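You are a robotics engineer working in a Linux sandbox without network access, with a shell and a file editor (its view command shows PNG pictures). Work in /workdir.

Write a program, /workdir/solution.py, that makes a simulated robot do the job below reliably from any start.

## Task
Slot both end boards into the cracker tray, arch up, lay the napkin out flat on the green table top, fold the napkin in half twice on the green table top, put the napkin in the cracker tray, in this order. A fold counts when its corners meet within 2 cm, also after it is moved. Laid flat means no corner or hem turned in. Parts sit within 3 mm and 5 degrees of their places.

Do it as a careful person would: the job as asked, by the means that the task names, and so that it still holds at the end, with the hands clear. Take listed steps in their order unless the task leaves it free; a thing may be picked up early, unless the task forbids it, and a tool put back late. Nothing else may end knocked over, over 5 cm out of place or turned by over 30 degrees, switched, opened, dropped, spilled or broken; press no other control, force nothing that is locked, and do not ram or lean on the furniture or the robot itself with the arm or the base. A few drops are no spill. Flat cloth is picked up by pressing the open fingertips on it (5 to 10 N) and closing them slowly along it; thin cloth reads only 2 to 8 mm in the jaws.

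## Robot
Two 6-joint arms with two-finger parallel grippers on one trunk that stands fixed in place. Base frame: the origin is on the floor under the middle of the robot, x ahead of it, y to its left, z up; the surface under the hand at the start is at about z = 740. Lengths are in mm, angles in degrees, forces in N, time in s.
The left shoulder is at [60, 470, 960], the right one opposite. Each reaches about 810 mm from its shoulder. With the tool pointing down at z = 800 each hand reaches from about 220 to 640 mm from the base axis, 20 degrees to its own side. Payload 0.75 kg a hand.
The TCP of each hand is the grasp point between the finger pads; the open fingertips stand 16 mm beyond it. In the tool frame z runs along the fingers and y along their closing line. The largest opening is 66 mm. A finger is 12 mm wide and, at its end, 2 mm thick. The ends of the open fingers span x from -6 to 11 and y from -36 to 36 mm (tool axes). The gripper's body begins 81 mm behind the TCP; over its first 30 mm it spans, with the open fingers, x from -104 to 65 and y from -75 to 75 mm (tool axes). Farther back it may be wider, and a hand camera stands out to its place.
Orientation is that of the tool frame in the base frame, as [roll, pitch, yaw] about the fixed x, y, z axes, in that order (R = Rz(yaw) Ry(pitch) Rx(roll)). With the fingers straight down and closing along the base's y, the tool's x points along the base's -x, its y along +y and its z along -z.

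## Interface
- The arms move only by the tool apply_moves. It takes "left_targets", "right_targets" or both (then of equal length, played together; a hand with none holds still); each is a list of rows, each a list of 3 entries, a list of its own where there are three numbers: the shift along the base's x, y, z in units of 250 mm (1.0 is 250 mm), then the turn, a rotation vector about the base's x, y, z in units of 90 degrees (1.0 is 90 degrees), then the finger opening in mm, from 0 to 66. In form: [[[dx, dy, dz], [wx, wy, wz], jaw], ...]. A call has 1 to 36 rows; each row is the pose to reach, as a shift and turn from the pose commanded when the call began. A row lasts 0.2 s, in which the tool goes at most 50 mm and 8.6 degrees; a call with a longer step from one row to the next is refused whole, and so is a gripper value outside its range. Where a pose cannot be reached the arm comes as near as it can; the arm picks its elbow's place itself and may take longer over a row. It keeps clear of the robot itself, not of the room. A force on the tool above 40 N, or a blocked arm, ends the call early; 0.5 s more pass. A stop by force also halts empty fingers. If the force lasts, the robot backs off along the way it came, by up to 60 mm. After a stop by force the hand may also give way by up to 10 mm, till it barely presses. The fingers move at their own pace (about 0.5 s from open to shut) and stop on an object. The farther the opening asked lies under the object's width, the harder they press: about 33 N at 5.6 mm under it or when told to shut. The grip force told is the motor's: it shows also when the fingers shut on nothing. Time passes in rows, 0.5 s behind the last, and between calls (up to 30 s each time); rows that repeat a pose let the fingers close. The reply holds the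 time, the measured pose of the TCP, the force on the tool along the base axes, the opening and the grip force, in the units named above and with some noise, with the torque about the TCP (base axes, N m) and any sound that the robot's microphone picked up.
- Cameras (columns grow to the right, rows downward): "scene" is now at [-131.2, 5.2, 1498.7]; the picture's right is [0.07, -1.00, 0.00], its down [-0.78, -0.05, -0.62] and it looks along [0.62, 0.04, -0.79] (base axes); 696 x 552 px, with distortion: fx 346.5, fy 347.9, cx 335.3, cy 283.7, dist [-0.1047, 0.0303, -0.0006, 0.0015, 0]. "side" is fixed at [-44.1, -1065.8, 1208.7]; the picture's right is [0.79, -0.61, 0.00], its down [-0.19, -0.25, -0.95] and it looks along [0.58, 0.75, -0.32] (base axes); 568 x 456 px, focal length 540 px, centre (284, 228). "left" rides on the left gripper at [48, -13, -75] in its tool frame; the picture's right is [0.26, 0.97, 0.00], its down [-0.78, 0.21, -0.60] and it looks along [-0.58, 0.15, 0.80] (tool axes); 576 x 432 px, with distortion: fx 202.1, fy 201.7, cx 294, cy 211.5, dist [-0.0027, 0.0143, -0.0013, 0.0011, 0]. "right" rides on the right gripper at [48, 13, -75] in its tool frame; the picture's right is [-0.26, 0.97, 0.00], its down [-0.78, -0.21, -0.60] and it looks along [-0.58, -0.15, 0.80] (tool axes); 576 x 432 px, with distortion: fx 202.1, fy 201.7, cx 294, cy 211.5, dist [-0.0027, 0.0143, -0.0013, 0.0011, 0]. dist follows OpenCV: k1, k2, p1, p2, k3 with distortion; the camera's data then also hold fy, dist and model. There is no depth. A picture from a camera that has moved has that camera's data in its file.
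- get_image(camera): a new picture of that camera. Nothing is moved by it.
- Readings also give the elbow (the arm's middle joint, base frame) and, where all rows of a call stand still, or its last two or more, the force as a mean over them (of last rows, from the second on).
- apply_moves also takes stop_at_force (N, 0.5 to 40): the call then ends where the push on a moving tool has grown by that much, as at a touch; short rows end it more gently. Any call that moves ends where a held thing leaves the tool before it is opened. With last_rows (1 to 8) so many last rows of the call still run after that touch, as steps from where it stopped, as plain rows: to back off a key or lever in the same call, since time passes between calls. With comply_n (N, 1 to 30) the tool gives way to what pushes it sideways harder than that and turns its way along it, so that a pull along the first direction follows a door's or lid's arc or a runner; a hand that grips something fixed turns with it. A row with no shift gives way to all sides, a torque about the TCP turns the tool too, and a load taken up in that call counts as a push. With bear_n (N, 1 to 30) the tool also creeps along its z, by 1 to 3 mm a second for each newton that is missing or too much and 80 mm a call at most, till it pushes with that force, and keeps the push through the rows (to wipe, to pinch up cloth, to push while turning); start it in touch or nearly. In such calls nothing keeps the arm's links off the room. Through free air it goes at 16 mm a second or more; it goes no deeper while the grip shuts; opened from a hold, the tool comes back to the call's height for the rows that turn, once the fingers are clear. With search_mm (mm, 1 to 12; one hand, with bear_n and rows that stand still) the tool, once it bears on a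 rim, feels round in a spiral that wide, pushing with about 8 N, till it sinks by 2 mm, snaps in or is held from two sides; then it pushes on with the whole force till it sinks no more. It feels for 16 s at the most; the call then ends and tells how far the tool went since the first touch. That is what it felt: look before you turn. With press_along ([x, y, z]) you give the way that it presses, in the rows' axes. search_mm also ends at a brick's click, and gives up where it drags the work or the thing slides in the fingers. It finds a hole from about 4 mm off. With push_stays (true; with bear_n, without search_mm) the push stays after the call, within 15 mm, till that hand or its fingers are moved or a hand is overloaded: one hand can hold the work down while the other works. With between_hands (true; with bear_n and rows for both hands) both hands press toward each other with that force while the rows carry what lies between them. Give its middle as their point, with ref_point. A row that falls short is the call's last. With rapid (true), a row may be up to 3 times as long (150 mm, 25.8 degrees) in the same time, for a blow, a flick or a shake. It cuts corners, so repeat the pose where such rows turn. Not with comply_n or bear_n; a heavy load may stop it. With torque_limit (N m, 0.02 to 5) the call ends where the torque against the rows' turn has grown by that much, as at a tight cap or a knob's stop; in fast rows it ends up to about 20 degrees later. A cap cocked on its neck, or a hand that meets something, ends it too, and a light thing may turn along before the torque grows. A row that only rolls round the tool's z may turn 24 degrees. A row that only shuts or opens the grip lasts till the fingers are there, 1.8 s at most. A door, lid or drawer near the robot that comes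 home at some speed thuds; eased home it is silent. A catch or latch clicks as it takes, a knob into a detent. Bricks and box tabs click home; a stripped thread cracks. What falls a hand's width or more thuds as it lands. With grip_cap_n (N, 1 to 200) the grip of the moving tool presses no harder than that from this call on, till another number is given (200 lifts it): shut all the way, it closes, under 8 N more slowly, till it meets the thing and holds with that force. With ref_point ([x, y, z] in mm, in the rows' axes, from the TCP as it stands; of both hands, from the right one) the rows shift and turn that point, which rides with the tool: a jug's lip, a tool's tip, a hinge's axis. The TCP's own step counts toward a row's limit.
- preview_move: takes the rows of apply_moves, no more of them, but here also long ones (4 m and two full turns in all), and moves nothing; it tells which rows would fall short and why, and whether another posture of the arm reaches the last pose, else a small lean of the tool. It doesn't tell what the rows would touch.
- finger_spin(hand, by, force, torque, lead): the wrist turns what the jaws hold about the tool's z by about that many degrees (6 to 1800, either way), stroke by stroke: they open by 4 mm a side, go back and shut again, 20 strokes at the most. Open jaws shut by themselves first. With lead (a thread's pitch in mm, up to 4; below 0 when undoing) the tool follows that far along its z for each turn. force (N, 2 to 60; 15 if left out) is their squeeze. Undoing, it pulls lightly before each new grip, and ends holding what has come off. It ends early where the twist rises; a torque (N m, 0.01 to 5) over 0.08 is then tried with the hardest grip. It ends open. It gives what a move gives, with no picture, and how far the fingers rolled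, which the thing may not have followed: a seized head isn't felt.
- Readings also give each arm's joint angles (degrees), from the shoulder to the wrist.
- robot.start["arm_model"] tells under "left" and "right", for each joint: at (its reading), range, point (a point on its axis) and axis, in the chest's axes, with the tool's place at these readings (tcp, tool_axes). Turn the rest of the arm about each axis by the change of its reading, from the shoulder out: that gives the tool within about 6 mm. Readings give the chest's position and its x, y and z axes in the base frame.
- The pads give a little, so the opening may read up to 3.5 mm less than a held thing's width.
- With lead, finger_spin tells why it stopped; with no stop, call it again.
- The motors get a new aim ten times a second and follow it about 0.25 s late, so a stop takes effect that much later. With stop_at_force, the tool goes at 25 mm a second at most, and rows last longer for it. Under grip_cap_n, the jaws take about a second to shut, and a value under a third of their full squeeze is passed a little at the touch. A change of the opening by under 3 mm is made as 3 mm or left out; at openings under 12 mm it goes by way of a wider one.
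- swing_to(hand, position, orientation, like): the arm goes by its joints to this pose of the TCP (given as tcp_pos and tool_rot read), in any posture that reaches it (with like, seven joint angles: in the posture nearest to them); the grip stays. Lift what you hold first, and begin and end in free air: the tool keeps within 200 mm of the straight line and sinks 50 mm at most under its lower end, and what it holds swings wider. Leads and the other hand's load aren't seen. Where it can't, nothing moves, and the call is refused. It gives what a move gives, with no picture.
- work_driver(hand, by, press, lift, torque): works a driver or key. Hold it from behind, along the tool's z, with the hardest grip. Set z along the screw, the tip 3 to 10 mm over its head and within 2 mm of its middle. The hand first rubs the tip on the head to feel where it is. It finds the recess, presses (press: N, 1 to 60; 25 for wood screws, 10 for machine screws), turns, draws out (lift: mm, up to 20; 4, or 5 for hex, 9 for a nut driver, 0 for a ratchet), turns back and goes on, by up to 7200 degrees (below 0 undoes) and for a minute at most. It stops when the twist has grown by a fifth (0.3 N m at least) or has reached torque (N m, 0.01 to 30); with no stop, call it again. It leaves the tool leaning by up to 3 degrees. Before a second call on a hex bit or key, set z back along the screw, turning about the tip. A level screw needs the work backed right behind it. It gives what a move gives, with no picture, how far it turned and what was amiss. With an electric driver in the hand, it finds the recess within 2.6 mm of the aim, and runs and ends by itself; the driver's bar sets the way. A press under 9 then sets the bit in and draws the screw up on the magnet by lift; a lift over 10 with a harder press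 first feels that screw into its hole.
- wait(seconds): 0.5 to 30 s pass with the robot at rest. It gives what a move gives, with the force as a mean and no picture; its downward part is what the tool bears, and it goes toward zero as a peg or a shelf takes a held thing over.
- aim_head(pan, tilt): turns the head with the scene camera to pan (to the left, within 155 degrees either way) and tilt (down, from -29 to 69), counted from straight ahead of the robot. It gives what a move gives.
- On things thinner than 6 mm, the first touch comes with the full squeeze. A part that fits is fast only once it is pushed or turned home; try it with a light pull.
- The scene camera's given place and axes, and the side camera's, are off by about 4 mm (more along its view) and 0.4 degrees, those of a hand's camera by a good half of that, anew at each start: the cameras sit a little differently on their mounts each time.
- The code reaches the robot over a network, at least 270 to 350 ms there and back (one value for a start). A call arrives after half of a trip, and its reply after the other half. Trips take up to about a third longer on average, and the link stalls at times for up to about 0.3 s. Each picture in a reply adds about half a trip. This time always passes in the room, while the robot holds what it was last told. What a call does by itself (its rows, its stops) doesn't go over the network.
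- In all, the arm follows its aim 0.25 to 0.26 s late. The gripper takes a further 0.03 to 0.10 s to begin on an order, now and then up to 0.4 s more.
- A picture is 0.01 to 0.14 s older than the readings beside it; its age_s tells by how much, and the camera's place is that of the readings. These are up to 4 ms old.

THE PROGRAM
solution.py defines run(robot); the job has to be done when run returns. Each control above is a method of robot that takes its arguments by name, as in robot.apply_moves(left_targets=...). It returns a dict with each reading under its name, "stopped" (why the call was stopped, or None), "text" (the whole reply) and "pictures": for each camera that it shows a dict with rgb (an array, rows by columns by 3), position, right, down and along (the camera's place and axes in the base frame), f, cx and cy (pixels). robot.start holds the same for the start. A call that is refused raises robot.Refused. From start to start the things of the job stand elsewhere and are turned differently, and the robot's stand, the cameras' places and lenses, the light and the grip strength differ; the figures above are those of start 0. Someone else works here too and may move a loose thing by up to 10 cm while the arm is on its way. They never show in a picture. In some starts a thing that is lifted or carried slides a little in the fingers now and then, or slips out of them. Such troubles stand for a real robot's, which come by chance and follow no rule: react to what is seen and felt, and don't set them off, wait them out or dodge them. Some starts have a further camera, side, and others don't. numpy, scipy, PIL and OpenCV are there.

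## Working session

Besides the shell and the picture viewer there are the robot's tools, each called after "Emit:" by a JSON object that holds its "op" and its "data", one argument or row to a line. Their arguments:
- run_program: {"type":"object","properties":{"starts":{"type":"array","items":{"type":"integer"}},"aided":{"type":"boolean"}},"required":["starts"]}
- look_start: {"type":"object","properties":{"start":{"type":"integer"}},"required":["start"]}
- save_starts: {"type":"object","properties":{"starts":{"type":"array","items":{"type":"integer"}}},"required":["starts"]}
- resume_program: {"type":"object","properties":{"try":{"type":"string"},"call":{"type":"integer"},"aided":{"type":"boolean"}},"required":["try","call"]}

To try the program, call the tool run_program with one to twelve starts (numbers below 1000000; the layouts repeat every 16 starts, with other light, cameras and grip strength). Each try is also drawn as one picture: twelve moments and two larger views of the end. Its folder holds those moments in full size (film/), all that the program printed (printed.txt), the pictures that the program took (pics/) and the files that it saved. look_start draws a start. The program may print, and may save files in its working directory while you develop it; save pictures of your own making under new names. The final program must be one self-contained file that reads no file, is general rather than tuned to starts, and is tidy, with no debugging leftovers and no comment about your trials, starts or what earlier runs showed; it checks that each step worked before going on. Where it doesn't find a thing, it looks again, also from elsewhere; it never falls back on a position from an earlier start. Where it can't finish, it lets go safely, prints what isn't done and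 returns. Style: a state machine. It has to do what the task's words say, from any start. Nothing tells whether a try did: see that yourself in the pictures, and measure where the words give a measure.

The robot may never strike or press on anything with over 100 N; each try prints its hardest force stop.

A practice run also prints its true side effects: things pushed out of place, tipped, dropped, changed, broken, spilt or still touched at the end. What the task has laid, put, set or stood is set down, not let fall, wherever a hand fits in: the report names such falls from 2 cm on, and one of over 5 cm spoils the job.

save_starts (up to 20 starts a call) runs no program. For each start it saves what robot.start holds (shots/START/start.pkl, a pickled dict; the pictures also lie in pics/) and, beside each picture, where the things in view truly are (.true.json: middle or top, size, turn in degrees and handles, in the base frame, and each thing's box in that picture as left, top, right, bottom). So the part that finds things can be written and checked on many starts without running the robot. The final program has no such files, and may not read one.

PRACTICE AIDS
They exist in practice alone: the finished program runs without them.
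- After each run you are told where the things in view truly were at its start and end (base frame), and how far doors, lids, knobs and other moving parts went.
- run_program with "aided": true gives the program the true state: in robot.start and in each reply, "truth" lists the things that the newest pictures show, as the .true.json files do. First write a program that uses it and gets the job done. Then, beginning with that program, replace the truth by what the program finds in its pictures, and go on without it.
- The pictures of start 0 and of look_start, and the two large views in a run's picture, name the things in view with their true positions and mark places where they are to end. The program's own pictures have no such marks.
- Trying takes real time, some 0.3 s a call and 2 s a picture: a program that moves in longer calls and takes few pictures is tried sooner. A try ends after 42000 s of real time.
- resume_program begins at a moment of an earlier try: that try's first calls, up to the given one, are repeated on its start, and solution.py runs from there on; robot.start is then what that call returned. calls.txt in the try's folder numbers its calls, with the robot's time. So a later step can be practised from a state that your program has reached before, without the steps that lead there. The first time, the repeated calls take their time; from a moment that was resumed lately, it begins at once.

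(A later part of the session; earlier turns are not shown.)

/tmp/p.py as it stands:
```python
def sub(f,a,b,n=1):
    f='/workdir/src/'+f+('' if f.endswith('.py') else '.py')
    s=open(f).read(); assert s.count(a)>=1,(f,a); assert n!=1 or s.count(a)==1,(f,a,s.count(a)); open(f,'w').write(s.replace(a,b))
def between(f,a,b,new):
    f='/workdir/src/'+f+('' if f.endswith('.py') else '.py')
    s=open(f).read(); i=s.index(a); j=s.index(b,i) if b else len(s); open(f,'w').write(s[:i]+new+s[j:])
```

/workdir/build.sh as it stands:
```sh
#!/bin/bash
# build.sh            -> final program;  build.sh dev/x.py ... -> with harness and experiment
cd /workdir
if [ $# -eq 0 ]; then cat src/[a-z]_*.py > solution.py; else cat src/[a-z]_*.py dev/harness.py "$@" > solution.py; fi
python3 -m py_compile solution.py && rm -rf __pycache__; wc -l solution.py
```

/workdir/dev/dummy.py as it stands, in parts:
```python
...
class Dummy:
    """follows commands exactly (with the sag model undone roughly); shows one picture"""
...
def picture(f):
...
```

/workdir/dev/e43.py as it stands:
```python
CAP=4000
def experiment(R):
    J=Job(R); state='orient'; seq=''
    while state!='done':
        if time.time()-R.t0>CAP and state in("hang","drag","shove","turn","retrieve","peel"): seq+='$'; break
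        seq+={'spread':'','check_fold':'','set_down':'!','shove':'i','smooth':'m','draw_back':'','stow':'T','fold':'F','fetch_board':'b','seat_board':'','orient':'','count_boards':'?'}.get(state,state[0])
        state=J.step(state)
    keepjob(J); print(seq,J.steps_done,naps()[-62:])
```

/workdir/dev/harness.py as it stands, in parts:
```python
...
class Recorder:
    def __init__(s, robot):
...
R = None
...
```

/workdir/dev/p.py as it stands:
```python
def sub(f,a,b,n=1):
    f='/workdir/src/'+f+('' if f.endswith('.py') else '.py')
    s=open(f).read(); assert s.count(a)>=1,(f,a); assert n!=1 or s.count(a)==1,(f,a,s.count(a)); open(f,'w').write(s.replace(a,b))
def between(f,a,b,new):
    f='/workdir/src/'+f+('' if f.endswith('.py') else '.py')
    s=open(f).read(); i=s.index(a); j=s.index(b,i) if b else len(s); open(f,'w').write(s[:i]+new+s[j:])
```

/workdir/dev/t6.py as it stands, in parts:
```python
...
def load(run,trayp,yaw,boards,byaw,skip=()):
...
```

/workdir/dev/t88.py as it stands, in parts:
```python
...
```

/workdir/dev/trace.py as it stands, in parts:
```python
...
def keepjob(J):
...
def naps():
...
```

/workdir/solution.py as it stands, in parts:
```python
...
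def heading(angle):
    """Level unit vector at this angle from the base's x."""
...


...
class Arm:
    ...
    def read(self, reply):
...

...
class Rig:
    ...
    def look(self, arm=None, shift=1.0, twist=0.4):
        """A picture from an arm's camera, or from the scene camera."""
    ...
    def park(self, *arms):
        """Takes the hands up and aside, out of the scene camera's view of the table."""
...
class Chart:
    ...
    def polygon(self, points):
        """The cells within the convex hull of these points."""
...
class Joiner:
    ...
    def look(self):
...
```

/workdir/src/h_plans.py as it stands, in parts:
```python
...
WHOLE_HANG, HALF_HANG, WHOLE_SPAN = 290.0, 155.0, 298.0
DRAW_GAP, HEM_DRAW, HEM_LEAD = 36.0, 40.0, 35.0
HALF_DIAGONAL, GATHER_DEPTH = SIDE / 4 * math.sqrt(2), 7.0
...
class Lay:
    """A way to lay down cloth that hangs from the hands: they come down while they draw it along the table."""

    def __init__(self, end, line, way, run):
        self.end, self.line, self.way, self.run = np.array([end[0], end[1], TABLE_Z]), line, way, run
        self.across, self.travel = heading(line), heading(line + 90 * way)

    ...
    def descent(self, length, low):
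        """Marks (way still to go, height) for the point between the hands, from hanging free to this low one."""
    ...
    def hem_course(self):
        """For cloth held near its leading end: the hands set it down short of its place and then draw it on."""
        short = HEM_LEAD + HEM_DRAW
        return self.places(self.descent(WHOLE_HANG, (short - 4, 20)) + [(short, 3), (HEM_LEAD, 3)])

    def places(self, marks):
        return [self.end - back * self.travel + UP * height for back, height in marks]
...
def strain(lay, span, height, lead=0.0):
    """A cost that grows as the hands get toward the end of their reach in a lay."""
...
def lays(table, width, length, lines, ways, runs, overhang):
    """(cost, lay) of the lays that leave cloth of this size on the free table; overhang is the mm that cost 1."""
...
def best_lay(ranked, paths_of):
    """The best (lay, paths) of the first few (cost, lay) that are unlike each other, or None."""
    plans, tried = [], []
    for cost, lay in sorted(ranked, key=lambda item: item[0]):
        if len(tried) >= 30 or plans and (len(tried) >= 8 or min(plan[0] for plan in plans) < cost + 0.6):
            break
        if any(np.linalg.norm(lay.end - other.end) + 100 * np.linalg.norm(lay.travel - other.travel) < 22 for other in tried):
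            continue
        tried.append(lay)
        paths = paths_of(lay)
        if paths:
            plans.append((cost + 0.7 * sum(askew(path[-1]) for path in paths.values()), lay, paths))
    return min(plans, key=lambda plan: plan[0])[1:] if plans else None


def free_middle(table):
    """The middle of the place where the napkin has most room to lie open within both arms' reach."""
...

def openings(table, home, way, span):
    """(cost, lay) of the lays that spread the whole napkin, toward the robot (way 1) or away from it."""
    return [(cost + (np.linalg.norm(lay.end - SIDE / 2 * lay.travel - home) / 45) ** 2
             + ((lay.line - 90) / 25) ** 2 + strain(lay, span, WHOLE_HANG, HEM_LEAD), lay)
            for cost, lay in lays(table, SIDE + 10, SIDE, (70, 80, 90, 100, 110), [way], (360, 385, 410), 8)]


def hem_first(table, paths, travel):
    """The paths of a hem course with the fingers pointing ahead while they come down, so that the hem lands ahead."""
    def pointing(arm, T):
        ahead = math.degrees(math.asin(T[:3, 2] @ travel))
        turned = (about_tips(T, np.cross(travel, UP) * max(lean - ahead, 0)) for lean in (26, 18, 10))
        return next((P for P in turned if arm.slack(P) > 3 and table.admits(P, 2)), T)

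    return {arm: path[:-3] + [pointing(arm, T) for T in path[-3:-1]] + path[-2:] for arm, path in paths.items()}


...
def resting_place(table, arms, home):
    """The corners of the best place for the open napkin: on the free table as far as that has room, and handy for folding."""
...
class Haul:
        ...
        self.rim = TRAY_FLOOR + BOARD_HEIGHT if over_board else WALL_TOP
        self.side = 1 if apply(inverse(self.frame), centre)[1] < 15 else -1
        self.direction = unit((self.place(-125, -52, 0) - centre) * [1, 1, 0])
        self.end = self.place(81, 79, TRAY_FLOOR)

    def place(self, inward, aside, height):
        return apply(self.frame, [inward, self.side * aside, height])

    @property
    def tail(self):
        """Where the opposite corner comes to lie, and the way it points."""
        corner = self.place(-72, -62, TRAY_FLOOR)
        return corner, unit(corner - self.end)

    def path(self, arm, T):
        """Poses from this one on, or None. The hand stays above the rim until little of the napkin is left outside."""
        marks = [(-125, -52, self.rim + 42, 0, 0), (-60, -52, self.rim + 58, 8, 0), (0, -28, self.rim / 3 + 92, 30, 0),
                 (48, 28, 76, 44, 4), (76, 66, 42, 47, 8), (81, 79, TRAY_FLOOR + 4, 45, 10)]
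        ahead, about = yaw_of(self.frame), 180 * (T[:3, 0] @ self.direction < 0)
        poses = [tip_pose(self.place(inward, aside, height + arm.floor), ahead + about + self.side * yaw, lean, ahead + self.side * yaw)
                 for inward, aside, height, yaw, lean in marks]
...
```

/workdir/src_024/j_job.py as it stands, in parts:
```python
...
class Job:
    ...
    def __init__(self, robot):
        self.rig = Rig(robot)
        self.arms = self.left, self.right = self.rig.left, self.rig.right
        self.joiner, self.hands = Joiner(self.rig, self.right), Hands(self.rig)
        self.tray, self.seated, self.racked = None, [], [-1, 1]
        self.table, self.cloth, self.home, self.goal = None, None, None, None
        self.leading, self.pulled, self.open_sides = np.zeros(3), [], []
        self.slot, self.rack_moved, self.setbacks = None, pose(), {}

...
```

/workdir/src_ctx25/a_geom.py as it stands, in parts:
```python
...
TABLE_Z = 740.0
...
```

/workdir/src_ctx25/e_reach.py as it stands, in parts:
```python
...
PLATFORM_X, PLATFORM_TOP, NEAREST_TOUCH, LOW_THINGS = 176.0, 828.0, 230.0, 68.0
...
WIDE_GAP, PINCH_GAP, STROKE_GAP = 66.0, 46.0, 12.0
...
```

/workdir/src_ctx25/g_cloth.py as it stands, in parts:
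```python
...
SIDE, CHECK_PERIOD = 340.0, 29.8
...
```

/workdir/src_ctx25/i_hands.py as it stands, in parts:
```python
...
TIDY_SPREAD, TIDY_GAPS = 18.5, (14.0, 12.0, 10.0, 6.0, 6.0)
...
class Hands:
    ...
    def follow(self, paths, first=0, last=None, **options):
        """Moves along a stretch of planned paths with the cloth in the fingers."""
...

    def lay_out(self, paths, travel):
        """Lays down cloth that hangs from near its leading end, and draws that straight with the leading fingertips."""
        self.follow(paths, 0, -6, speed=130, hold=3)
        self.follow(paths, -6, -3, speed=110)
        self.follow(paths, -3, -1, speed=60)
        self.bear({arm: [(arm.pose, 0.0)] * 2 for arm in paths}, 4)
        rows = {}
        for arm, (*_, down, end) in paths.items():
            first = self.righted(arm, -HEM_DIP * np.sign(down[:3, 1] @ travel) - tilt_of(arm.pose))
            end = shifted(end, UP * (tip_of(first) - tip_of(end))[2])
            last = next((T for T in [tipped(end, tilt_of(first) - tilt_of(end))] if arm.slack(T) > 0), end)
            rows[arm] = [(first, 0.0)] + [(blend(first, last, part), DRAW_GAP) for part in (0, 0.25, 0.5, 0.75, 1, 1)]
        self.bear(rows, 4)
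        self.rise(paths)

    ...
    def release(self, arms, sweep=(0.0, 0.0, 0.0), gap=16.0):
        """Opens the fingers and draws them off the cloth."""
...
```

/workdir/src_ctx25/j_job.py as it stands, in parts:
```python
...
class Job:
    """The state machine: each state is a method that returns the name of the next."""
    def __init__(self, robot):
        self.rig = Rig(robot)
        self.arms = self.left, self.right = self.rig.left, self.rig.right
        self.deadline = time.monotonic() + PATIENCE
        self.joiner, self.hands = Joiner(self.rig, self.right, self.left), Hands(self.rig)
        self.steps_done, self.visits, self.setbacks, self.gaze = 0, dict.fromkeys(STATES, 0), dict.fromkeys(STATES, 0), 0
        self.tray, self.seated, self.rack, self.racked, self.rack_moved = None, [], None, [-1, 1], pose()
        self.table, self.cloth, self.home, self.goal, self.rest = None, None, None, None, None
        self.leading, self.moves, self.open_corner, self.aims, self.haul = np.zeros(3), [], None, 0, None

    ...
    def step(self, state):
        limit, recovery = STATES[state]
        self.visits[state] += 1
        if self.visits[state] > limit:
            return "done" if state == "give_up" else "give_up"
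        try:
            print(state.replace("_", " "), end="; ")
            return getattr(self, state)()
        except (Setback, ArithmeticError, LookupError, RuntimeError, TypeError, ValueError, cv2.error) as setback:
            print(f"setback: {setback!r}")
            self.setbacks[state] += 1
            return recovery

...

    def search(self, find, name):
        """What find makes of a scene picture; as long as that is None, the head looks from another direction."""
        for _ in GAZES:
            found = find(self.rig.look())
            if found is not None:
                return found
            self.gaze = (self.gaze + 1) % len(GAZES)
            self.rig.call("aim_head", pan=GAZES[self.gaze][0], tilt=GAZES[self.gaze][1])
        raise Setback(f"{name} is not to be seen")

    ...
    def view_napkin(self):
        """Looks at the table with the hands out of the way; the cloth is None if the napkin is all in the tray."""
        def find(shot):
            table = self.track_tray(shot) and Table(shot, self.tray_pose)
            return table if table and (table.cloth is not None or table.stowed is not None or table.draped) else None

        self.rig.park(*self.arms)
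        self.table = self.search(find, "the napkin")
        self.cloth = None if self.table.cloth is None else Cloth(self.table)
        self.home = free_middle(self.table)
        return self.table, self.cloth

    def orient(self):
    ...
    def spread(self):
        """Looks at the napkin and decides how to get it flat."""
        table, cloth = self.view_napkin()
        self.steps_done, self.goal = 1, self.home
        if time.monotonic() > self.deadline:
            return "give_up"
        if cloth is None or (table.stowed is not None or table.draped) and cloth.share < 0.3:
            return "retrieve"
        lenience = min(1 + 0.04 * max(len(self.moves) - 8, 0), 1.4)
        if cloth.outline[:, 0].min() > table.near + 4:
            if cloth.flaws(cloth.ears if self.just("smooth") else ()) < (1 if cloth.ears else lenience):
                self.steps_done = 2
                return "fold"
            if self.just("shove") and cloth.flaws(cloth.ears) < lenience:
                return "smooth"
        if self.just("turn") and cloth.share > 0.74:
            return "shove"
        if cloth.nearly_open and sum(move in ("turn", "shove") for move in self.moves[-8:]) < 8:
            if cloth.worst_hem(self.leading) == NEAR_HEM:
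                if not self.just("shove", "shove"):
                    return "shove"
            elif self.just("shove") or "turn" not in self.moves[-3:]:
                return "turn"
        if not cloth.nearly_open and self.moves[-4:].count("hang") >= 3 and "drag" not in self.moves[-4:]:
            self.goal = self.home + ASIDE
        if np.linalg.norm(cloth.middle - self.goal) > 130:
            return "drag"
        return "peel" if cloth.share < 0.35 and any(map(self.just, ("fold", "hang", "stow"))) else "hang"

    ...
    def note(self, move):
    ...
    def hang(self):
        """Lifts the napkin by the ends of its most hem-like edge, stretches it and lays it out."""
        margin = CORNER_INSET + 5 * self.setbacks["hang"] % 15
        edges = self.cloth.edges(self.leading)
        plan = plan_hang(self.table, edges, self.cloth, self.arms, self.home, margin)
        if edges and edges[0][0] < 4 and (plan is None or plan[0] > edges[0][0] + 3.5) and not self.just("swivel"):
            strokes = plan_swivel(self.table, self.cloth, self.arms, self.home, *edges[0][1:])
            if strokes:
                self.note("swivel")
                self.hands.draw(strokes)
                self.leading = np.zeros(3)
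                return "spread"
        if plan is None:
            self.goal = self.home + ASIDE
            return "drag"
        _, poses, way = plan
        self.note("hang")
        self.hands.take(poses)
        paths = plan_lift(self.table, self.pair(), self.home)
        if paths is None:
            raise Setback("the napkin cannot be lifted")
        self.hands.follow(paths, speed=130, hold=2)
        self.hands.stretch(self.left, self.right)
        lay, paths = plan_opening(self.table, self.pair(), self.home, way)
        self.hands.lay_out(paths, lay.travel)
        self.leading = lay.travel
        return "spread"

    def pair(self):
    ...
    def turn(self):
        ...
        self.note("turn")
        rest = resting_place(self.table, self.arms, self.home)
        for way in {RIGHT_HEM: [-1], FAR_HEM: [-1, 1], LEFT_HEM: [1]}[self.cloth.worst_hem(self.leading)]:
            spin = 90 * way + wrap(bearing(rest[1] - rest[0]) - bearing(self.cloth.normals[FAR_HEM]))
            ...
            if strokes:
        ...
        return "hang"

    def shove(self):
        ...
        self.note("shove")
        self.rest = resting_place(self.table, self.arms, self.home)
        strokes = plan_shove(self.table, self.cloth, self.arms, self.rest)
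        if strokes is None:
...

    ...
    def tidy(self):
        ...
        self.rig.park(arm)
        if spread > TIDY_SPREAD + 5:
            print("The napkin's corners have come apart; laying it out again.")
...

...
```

```bash
cd /workdir/dev && python3 - <<'EOF'
from p import *
sub('h_plans','''DRAW_GAP, HEM_DRAW, HEM_LEAD = 36.0, 40.0, 35.0''','''DRAW_GAP, HEM_DRAW, HEM_LEAD, OVERHANG = 36.0, 40.0, 35.0, 68.0''')
sub('h_plans','''    def __init__(self, end, line, way, run):
        self.end, self.line, self.way, self.run = np.array([end[0], end[1], TABLE_Z]), line, way, run
''','''    def __init__(self, end, line, way, run, over_edge=False):
        self.end, self.line, self.way, self.run = np.array([end[0], end[1], TABLE_Z]), line, way, run
        self.over_edge = over_edge
''')
sub('h_plans','''        short = HEM_LEAD + HEM_DRAW
        return self.places(self.descent(WHOLE_HANG, (short - 4, 20)) + [(short, 3), (HEM_LEAD, 3)])
''','''        short = HEM_LEAD + HEM_DRAW
        last = [(short - 20, 16), (HEM_LEAD, 12)] if self.over_edge else [(short, 3), (HEM_LEAD, 3)]
        return self.places(self.descent(WHOLE_HANG, (short - 4, 20)) + last)
''')
between('h_plans','def openings(','def hem_first','''def openings(table, home, way, span):
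    """(cost, lay) of the lays that spread the whole napkin, toward the robot (way 1) or away from it.

    Where there is room in front of the table, its leading hem may also be left hanging over the edge.
    """
    found = [(cost + (np.linalg.norm(lay.end - SIDE / 2 * lay.travel - home) / 45) ** 2 + ((lay.line - 90) / 25) ** 2, lay)
             for cost, lay in lays(table, SIDE + 10, SIDE, (70, 80, 90, 100, 110), [way], (360, 385, 410), 8)]
    if way > 0 and table.edge - OVERHANG > NEAREST_TOUCH - 10:
        found += [(3.5 + max(WHOLE_SPAN - span, 0) / 40 + abs(aside) / 12 + (385 - run) / 35,
                   Lay((table.edge - OVERHANG, home[1] + aside), 90, way, run, True)) for aside in (0, -24) for run in (385, 350)]
    return [(cost + strain(lay, span, WHOLE_HANG, HEM_LEAD), lay) for cost, lay in found]


''')
sub('h_plans','''        if any(np.linalg.norm(lay.end - other.end) + 100 * np.linalg.norm(lay.travel - other.travel) < 22 for other in tried):''',
'''        if any(np.linalg.norm(lay.end - other.end) + 100 * np.linalg.norm(lay.travel - other.travel)
               + 0.7 * abs(lay.run - other.run) * lay.over_edge < 22 for other in tried):''')
sub('i_hands','''    def lay_out(self, paths, travel):''','''    def lay_out(self, paths, lay):''')
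sub('i_hands','''        self.follow(paths, -3, -1, speed=60)
        self.bear''','''        self.follow(paths, -3, None if lay.over_edge else -1, speed=60)
        if lay.over_edge:
            self.release(paths, gap=PINCH_GAP)
            return
        self.bear''')
sub('i_hands','''np.sign(down[:3, 1] @ travel)''','''np.sign(down[:3, 1] @ lay.travel)''')
sub('j_job','''        self.hands.lay_out(paths, lay.travel)
        self.leading = lay.travel
        return "spread"
''','''        self.hands.lay_out(paths, lay)
        self.leading = lay.travel
        return "draw_back" if lay.over_edge else "spread"
''')
sub('j_job','''        self.home = free_middle(self.table)
''','''        self.home = free_middle(self.table)
        self.rest = resting_place(self.table, self.arms, self.home)
''')
sub('j_job','''        self.rest = resting_place(self.table, self.arms, self.home)
        strokes = plan_shove''','''        strokes = plan_shove''')
sub('j_job','''        rest = resting_place(self.table, self.arms, self.home)
        for way in''','''        rest = self.rest
        for way in''')
sub('j_job','''        if cloth.outline[:, 0].min() > table.near + 4:''','''        if cloth.outline[:, 0].min() > min(table.near + 4, self.rest[:, 0].min() - 14):''')
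EOF
grep -n "lay_out\|self.rest\|J.rest" trace.py e43.py harness.py; python3 t88.py 093_start33 091_start71 | grep -v "open -1"
```

```text
trace.py:72:wrapm(Hands,'lay_out',lambda r,H,paths,*a:note('laid out',naps()))
093_start33
 rest hem 3 l[331 307] l0 r[331 -11] l0 lift l[420 248] l0 r[420 -68] l24 yaws [90, -90]
      open 1: way 1 end [238. 158.] line 90 run 385 (0s) l[623 315] l16 r[623   1] l56
 small hem 0 l[492  49] l15 r[350  49] l30 lift l[420 160] l6 r[420  20] l32 yaws [-90, -90]
      open 1: way 1 end [238. 158.] line 90 run 350 (0s) l[588 227] l16 r[588  89] l72
 small hem 1 l[463 287] l0 r[463  30] l20 lift l[420 218] l0 r[420 -38] l24 yaws [90, 90]
      open 1: way 1 end [238. 158.] line 90 run 385 (0s) l[623 285] l24 r[623  31] l64
 small hem 3 l[369 287] l0 r[369  30] l10 lift l[420 217] l0 r[420 -37] l24 yaws [90, -90]
      open 1: way 1 end [238. 158.] line 90 run 385 (0s) l[623 284] l24 r[623  32] l64
091_start71
 rest hem 3 l[357 235] l0 r[357 -83] l0 lift l[420 220] l0 r[420 -96] l16 yaws [90, -90]
      open 1: way 1 end [320.  62.] line 90 run 360 (0s) l[680 219] l40 r[680 -95] l56
 small hem 0 l[492  49] l15 r[350  49] l30 lift l[420 132] l8 r[420  -8] l32 yaws [-90, -90]
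      open 1: way 1 end [320.  62.] line 90 run 360 (0s) l[680 131] l48 r[680  -7] l72
 small hem 1 l[463 287] l0 r[463  30] l25 lift l[420 190] l6 r[420 -66] l24 yaws [90, -90]
      open 1: way 1 end [320.  62.] line 90 run 360 (0s) l[680 189] l40 r[680 -65] l56
 small hem 3 l[369 287] l0 r[369  30] l10 lift l[420 189] l6 r[420 -65] l24 yaws [90, -90]
      open 1: way 1 end [320.  62.] line 90 run 360 (0s) l[680 188] l40 r[680 -64] l56
```

```bash
cd /workdir/dev && python3 - <<'EOF'
from p import *
sub('j_job','''        self.rest = resting_place(self.table, self.arms, self.home)
        return self.table''','''        return self.table''')
sub('j_job','''self.table, self.cloth, self.home, self.goal, self.rest = None, None, None, None, None''','''self.table, self.cloth, self.home, self.goal = None, None, None, None''')
sub('j_job','''    def search(self, find, name):''','''    @property
    def rest(self):
        return resting_place(self.table, self.arms, self.home)

    def search(self, find, name):''')
sub('j_job','''        if cloth.outline[:, 0].min() > min(table.near + 4, self.rest[:, 0].min() - 14):''','''        front = cloth.outline[:, 0].min()
        if front > table.near + 4 or cloth.nearly_open and front > self.rest[:, 0].min() - 14:''')
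sub('j_job','''        if spread > TIDY_SPREAD + 5:''','''        if spread > TIDY_SPREAD + 3.5:''')
EOF
cat e43.py; sed -n 1,82p trace.py | cut -c1-260; grep -n "def keepjob" -A14 harness.py | cut -c1-240
```

```text
CAP=4000
def experiment(R):
    J=Job(R); state='orient'; seq=''
    while state!='done':
        if time.time()-R.t0>CAP and state in("hang","drag","shove","turn","retrieve","peel"): seq+='$'; break
        seq+={'spread':'','check_fold':'','set_down':'!','shove':'i','smooth':'m','draw_back':'','stow':'T','fold':'F','fetch_board':'b','seat_board':'','orient':'','count_boards':'?'}.get(state,state[0])
        state=J.step(state)
    keepjob(J); print(seq,J.steps_done,naps()[-62:])
def safe(f,*a,**k):
    try: f(*a,**k)
    except Exception as e: note('HOOK FAILED',repr(e))
def wrapm(owner,name,after=None,before=None):
    f=getattr(owner,name) if not isinstance(owner,dict) else owner[name]
    def g(*a,**k):
        if before: safe(before,*a,**k)
        try: r=f(*a,**k)
        except Setback as e:
            note('SETBACK in',name,e); raise
        if after: safe(after,r,*a,**k)
        return r
    if isinstance(owner,dict): owner[name]=g
    else: setattr(owner,name,g)
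def tb():
    return [(t['name'][:5],t['centre'],t['yaw'],t['tilt']) for n in ('cracker tray','end board') for t in R.thing(n)]
def keepjob(J):
    d=dict(head=J.rig.head_error,arms={a.name:(a.offsets,a.mount,a.side,a.jaw) for a in (J.left,J.right)},floor=(J.left.floor,J.right.floor),
      tray=None if J.tray is None else J.tray[0].frame.world,extra=None if J.tray is None else J.tray[0].frame.world,grip=J.joiner.grip,
      vars={k:v for k,v in vars(J).items() if k not in('rig','arms','left','right','joiner','hands','tray','table','cloth','plan')})
    try: pickle.dump(d,open('state_%d.pkl'%(len(R.log)-1),'wb'))
    except Exception as e: note('keep failed',e)
    R.save()
def restorejob(J,path):
    d=pickle.load(open(path,'rb')); restore(J.rig,path); vars(J).update(d.get('vars',{}))
    J.visits={**dict.fromkeys(STATES,0),**J.visits}; J.setbacks={**dict.fromkeys(STATES,0),**J.setbacks}
    J.tray=tray_bodies(d['extra'],J.seated); J.joiner.grip=d.get('grip'); J.left.floor,J.right.floor=d.get('floor',(0,0))
def trace_states():
    for n in STATES:
        wrapm(Job,n,before=lambda J,n=n:(note('=====',n),keepjob(J)))
def watch_after(r,J,shots,free,others=()):
    held=[b for b in free if b.frame.parent is shots[0].hand]
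    D=inverse(J.drift)@J.arm.pose
    note('watch',(r*100).round().tolist(),'drift',D[:3,3]-J.arm.pose[:3,3],turn_vector(J.drift[:3,:3].T))
    note('   fit',[(b.frame.world[:3,3].round(1).tolist(),round(yaw_of(b.frame.world),1)) for b in free],[b.frame.play.change for b in held],'true',tb())
wrapm(Joiner,'measure',watch_after)
wrapm(Joiner,'go',lambda r,J,path,**k:note('go err',(inverse(J.drift)@J.arm.pose)[:3,3]-path[-1][:3,3],turn_vector((inverse(J.drift)@J.arm.pose)[:3,:3]@path[-1][:3,:3].T),'F',J.arm.force,'gap',J.arm.gap))
wrapm(Joiner,'take',lambda r,J,*a:note('took gap',J.arm.gap,'F',J.arm.force,J.grip[:3,3],tb()))
wrapm(Joiner,'pull',lambda r,J,*a:note('pulled',tb()))
wrapm(Joiner,'lift',lambda r,J,*a:note('lifted',J.arm.gap,tb()))
wrapm(Joiner,'seat',lambda r,J,*a:note('seated',tb()))
wrapm(globals(),'plan_pull',lambda r,*a:note('plan pull',r[0][1,3],yaw_of(r[0])))
wrapm(globals(),'calibrate',lambda r,rig,sc,views,t:note('calib',len(views),r[:3,3],yaw_of(r),rig.left.offsets,rig.right.offsets,tb()))
trace_states()
def nap():
    n=R.thing('napkin')
    return (n[0]['own_corners'],'top',n[0]['top_z'],'open',n[0]['lies_open']) if n else ('unseen',)
def naps():
    n=R.thing('napkin')
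    if not n: return 'unseen'
    C=np.array(n[0]['own_corners']); D=spatial.distance.pdist(C)
    return ' '.join('(%d,%d,%d)'%(c[0],c[1],c[2]-740) for c in C)+' top %d open %.2f d %s'%(n[0]['top_z']-740,n[0]['lies_open'],np.sort(D).round().astype(int))
def st(arms): return ' '.join('%s tip %s F %s gap %.1f fl %.1f'%(a.name[0],a.tip.round(),a.force.round(),a.gap,a.floor) for a in arms)
def view_after(r,J):
    c=J.cloth; note('VIEW',naps(),'stowed',J.table.stowed is not None,'near',J.table.near)
    if c is not None: note('   cloth',c.corners[:,:2].round().astype(int).tolist(),'len',c.lengths.round(),'blunt',c.blunt.round(),'rag',c.ragged.round(),'area %.2f skew %.0f flaws %.1f'%(c.share,c.skew,c.flaws()))
wrapm(Job,'view_napkin',view_after)
wrapm(Hands,'pinch',lambda r,H,poses,*a:note('pinch',st(poses),naps()))
wrapm(Hands,'follow',lambda r,H,paths,*a,**k:note('follow',st(paths),naps()))
wrapm(Hands,'release',lambda r,H,arms,*a,**k:note('released',naps()))
wrapm(Hands,'draw',lambda r,H,paths,*a,**k:note('drawn',naps()))
wrapm(Hands,'unpinch',lambda r,H,arms,*a,**k:note('unpinched',naps()))
wrapm(Hands,'stretch',lambda r,H,a,b:(note('stretched',st([a,b]),'span %.0f'%np.linalg.norm(a.tip-b.tip)),H.rig.look()))
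def posenote(poses): return ' '.join('%s %s yaw %.0f lean %.0f%s'%(a.name[0],tip_of(T)[:2].round(),tool_yaw(T),math.degrees(math.acos(min(-T[2,2],1))),' askew'*bool(askew(T))) for a,T in poses.items())
wrapm(Hands,'take',before=lambda H,poses,*a,**k:note('take',posenote(poses)))
wrapm(Hands,'draw',before=lambda H,S:note('stroke',*['%s by %s'%(posenote({a:P[0]}),(tip_of(P[-1])-tip_of(P[0]))[:2].round()) for a,P in S.items()]))
def laynote(lay): return 'end %s line %d travel %s run %d'%(lay.end[:2],lay.line,lay.travel[:2],lay.run)
wrapm(globals(),'plan_opening',lambda r,t,p,h,way:note('lay',laynote(r[0]),'FLIP' if r[0].way!=way else '',posenote({a:P[-1] for a,P in r[1].items()})))
wrapm(globals(),'plan_fold',lambda r,*a:note('lay',r and laynote(r[1])))
wrapm(Cloth,'edges',lambda r,*a:note('edges',[(round(float(c),1),a[:2].astype(int).tolist(),b[:2].astype(int).tolist()) for c,a,b in r[:3]]))
wrapm(Job,'inspect',lambda r,J:note('END',naps(),tb()))
wrapm(Hands,'lay_out',lambda r,H,paths,*a:note('laid out',naps()))
wrapm(Hands,"bear",lambda r,H,rows,f,**k:note('  bear',f,*['%s tip %s tilt %.1f gap %.1f'%(a.name[0],a.tip.round(1),tilt_of(a.pose),a.gap) for a in rows],naps()[-22:]))
wrapm(globals(),'find_corner',lambda r,s,c,o:note('corner',c,'->',r,'out',o[:2]))
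wrapm(Hands,'twist',lambda r,H,*a:note('twisted',naps()),before=lambda H,a,A,B:note('twist',posenote({a:A}),posenote({a:B})))
wrapm(Hands,"bite",lambda r,H,P,pin,arm,*a:H.rig.look(arm),before=lambda H,P,*a:note("bite",posenote(P)))
wrapm(Hands,'tips',lambda r,H,a,*k:note('sight',r[0][:2],'spread %.0f'%r[1],naps()))
wrapm(Hands,'straddle',lambda r,H,a,T,g,*o:note('straddled miss',(a.tip-g)[:2],naps()))
wrapm(Hands,"gather",before=lambda H,P,*a:note("gather",posenote(P)))
wrapm(Hands,'smooth',lambda r,H,*a:note('smoothed',naps()),before=lambda H,a,A,B:note('smooth',posenote({a:A}),posenote({a:B})))
wrapm(globals(),'plan_tidy',lambda r,t,a,c,o,s:note('plan_tidy',r and (posenote({a:r[0]}),r[1])))
wrapm(Job,'tidy',lambda r,J:note('END',naps(),tb()))
```

```bash
cd /workdir && cat > dev/e52.py <<'EOF'
CAP,CAP2=3700,4500
def experiment(R):
    J=Job(R); J.deadline+=1e5; state='orient'; seq=''; cap=CAP; again=False
    while True:
        if state=='done':
            seq+=' => %d %s '%(J.steps_done,naps()[-22:])
            if again or J.steps_done<4 or time.time()-R.t0>CAP2-500: break
            again=True; cap=CAP2; state='spread'; note('RETEST')
        late=time.time()-R.t0>cap
        if late and (again and state!='set_down' or state in("hang","drag","shove","turn","retrieve","peel")): seq+='$'; break
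        seq+={'spread':'','check_fold':'','set_down':'!','shove':'i','smooth':'m','draw_back':'','stow':'T','fold':'F','fetch_board':'b','seat_board':'','orient':'','count_boards':'?','tidy':'y','inspect':''}.get(state,state[0])
        state=J.step(state)
    keepjob(J); print(); print(seq,J.steps_done,naps()[-40:])
EOF
sed -i 's/print(state.replace("_", " "), end="; ")/print(state.replace("_", " "), end="; ")/' src/j_job.py
./build.sh dev/trace.py dev/e52.py && grep -n "def print\|builtins" dev/harness.py; cat dev/dry.py | head -30
```

```text
3037 solution.py
# dry run of the built solution.py on a dummy robot: dry.py picture...
from dummy import *
os.makedirs('/tmp/dry',exist_ok=True); os.chdir('/tmp/dry')
st=pickle.load(open('/workdir/shots/9/start.pkl','rb'))
fs=sys.argv[1:] or ['008_start9/pics/068']
G={}; exec(compile(open('/workdir/solution.py').read(),'solution.py','exec'),G)
G['Job'].orient=lambda J:(J.search(J.track_tray,'t'),os.environ.get('FIRST','spread'))[1]
G['find_corner']=lambda s,c,o:c; B=[30,20,10,40,22,10]; G['find_tips']=lambda s,c,o:np.array([c,c+[B.pop(0) if B else 2,0,0]])
D=Dummy(st,None); pics=[picture('/workdir/runs/'+f+'_scene.png') for f in fs]; D.pic=pics[0]
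view=G['Job'].view_napkin
def nxt(J):
    if pics: D.pic=pics.pop(0)
    return view(J)
G['Job'].view_napkin=nxt
G['run'](D)
t=open('dev.txt').read(); print(len(t.split('\n')),'lines;',[l[:150] for l in t.split('\n') if 'HOOK' in l or 'SETBACK' in l or 'Error' in l][:4])
```

```bash
cd /workdir && ls runs | tail -30 | tr '\n' ' '; ls runs/090*/pics | grep scene | head -20 | tr '\n' ' '; ls runs/093_start33/pics | grep scene.png | head -12 | tr '\n' ' '; cat dev/dummy.py | head -50
```

```text
091_start57 091_start60 091_start64 091_start66 091_start67 091_start68 091_start70 091_start71 091_start72 091_start95 092_start53 092_start57 092_start60 092_start64 092_start66 092_start67 092_start68 092_start70 092_start72 092_start74 092_start77 092_start95 093_start33 093_start43 093_start53 093_start64 093_start68 093_start72 093_start74 093_start78 181_scene.json 181_scene.png 000_scene.png 004_scene.png 021_scene.png 022_scene.png 026_scene.png 045_scene.png 046_scene.png 047_scene.png 063_scene.png 064_scene.png 073_scene.png 085_scene.png from v import *
import time
class Dummy:
    """follows commands exactly (with the sag model undone roughly); shows one picture"""
    class Refused(Exception): pass
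    def __init__(s,start,pic):
        s.pic=pic; s.T={h:rd(start,h) for h in('left','right')}; s.gap={'left':66,'right':66}; s.t=0; s.start=s.reply(); s.rows=0
        s.C={h:forward(h,command_for(joints_for(h,T),np.zeros(6))) for h,T in s.T.items()}
    def reply(s):
        r={'stopped':None,'text':'','time':s.t}
        for h,T in s.T.items():
            q=joints_for(h,T); r[h+'_tcp_pos']=T[:3,3]; r[h+'_tool_rot']=Rotation.from_matrix(T[:3,:3]).as_euler('xyz',degrees=True)
            r[h+'_finger_gap']=s.gap[h]; r[h+'_force']=[0,0,0]; r[h+'_joint angles']=np.insert(q*([-1,1,1,-1,1,-1] if h=='left' else 1),2,0)
        return r
    def get_image(s,camera): return {'pictures':{camera:s.pic}}
    def apply_moves(s,**k):
        for h in s.T:
            rows=k.get(h+'_targets')
            if not rows: continue
            P=np.array([[0,0,0]]+[r[0] for r in rows])*250; assert len(rows)<=36 and np.linalg.norm(np.diff(P,axis=0),axis=1).max()<=50.01,('step',np.linalg.norm(np.diff(P,axis=0),axis=1).round(),s.reply()[h+'_joint angles'].round(),s.T[h][:3,3].round())
            q=joints_for(h,s.T[h]); C0=s.C[h]; n=len(rows)
            for d,w,j in rows:
                C=pose(C0[:3,3]+np.array(d)*250,turn(np.array(w)*90)@C0[:3,:3]); c=joints_for(h,C)
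                if c is None: r=s.reply(); r['stopped']='short'; return r
                assert apart(C,s.C[h])[1]<8.61,'turn'
                for _ in range(3): q=q+np.clip(0,c-command_for(q,np.ones(6)),c-command_for(q,-np.ones(6)))
                s.C[h]=C; s.T[h]=forward(h,q); s.gap[h]=max(j,2)
        s.t+=n*.2+.8
        return s.reply()
def picture(f):
    p=json.load(open(f[:-4]+'.json')); p['rgb']=cv2.imread(f)[:,:,::-1].copy(); return p
```

```bash
cd /workdir/dev && cat > dry3.py <<'EOF'
# dry run with a synthetic cloth: dry3.py picture state:shape ...
from dummy import *
os.makedirs('/tmp/dry',exist_ok=True); os.chdir('/tmp/dry')
st=pickle.load(open('/workdir/shots/1/start.pkl','rb'))
G={}; exec(compile(open('/workdir/solution.py').read(),'solution.py','exec'),G)
G['Job'].orient=lambda J:(J.search(J.track_tray,'t'),'spread')[1]
G['find_corner']=lambda s,c,o:c; B=[30,20,10,40,22,10]; G['find_tips']=lambda s,c,o,*a:np.array([c,c+[B.pop(0) if B else 2,0,0]])
D=Dummy(st,None); D.pic=picture('/workdir/runs/093_start33/pics/047_scene.png')
def rect(x0,x1,y0,y1): return np.array([[x0,y0,740],[x1,y0,740],[x1,y1,740],[x0,y1,740.]])
def dia(x,y,a): return np.array([[x,y,740]+122*heading(a+90*k) for k in range(4)])
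shapes=[None,rect(350,520,10,300),rect(285,560,-15,325),rect(292,637,-10,305),rect(292,600,-20,325),rect(285,560,-20,325),rect(291,637,-22,324),rect(350,522,30,202),dia(440,130,-80),dia(440,130,-80)]
def nxt(J):
    J.rig.park(*J.arms); t=J.table=G['Table'](J.rig.look(),J.tray_pose)
    if not shapes: raise SystemExit
    P=shapes.pop(0)
    if P is not None: t.cloth=t.chart.polygon(P); t.red=cv2.GaussianBlur(t.cloth.astype(np.float32),(0,0),0.7)
    J.cloth=G['Cloth'](t); J.home=G['free_middle'](t); return t,J.cloth
G['Job'].view_napkin=nxt
try: G['run'](D)
except SystemExit: pass
t=open('dev.txt').read(); print('\n',len(t.split('\n')),'lines;',[l[:150] for l in t.split('\n') if 'HOOK' in l or 'SETBACK' in l or 'Error' in l or ' lay ' in l][:8])
EOF
time python3 dry3.py
```

```text
orient; spread; drag; spread; hang; draw back; spread; turn; spread; shove; draw back; spread; fold; check fold; aim; check fold; gather; check fold; stow; inspect; calls 130 sim 285 real 17

 88 lines; ['[21 t42 r2] lay end [230. 158.] line 90 travel [-1.  0.] run 385  l [265. 307.] yaw 90 lean 0 r [265.   9.] yaw -90 lean 0', '[60 t138 r15] lay end [350. 194.] line 90 travel [-1.  0.] run 225']
real	0m17.788s
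user	0m20.197s
sys	0m0.278s
```

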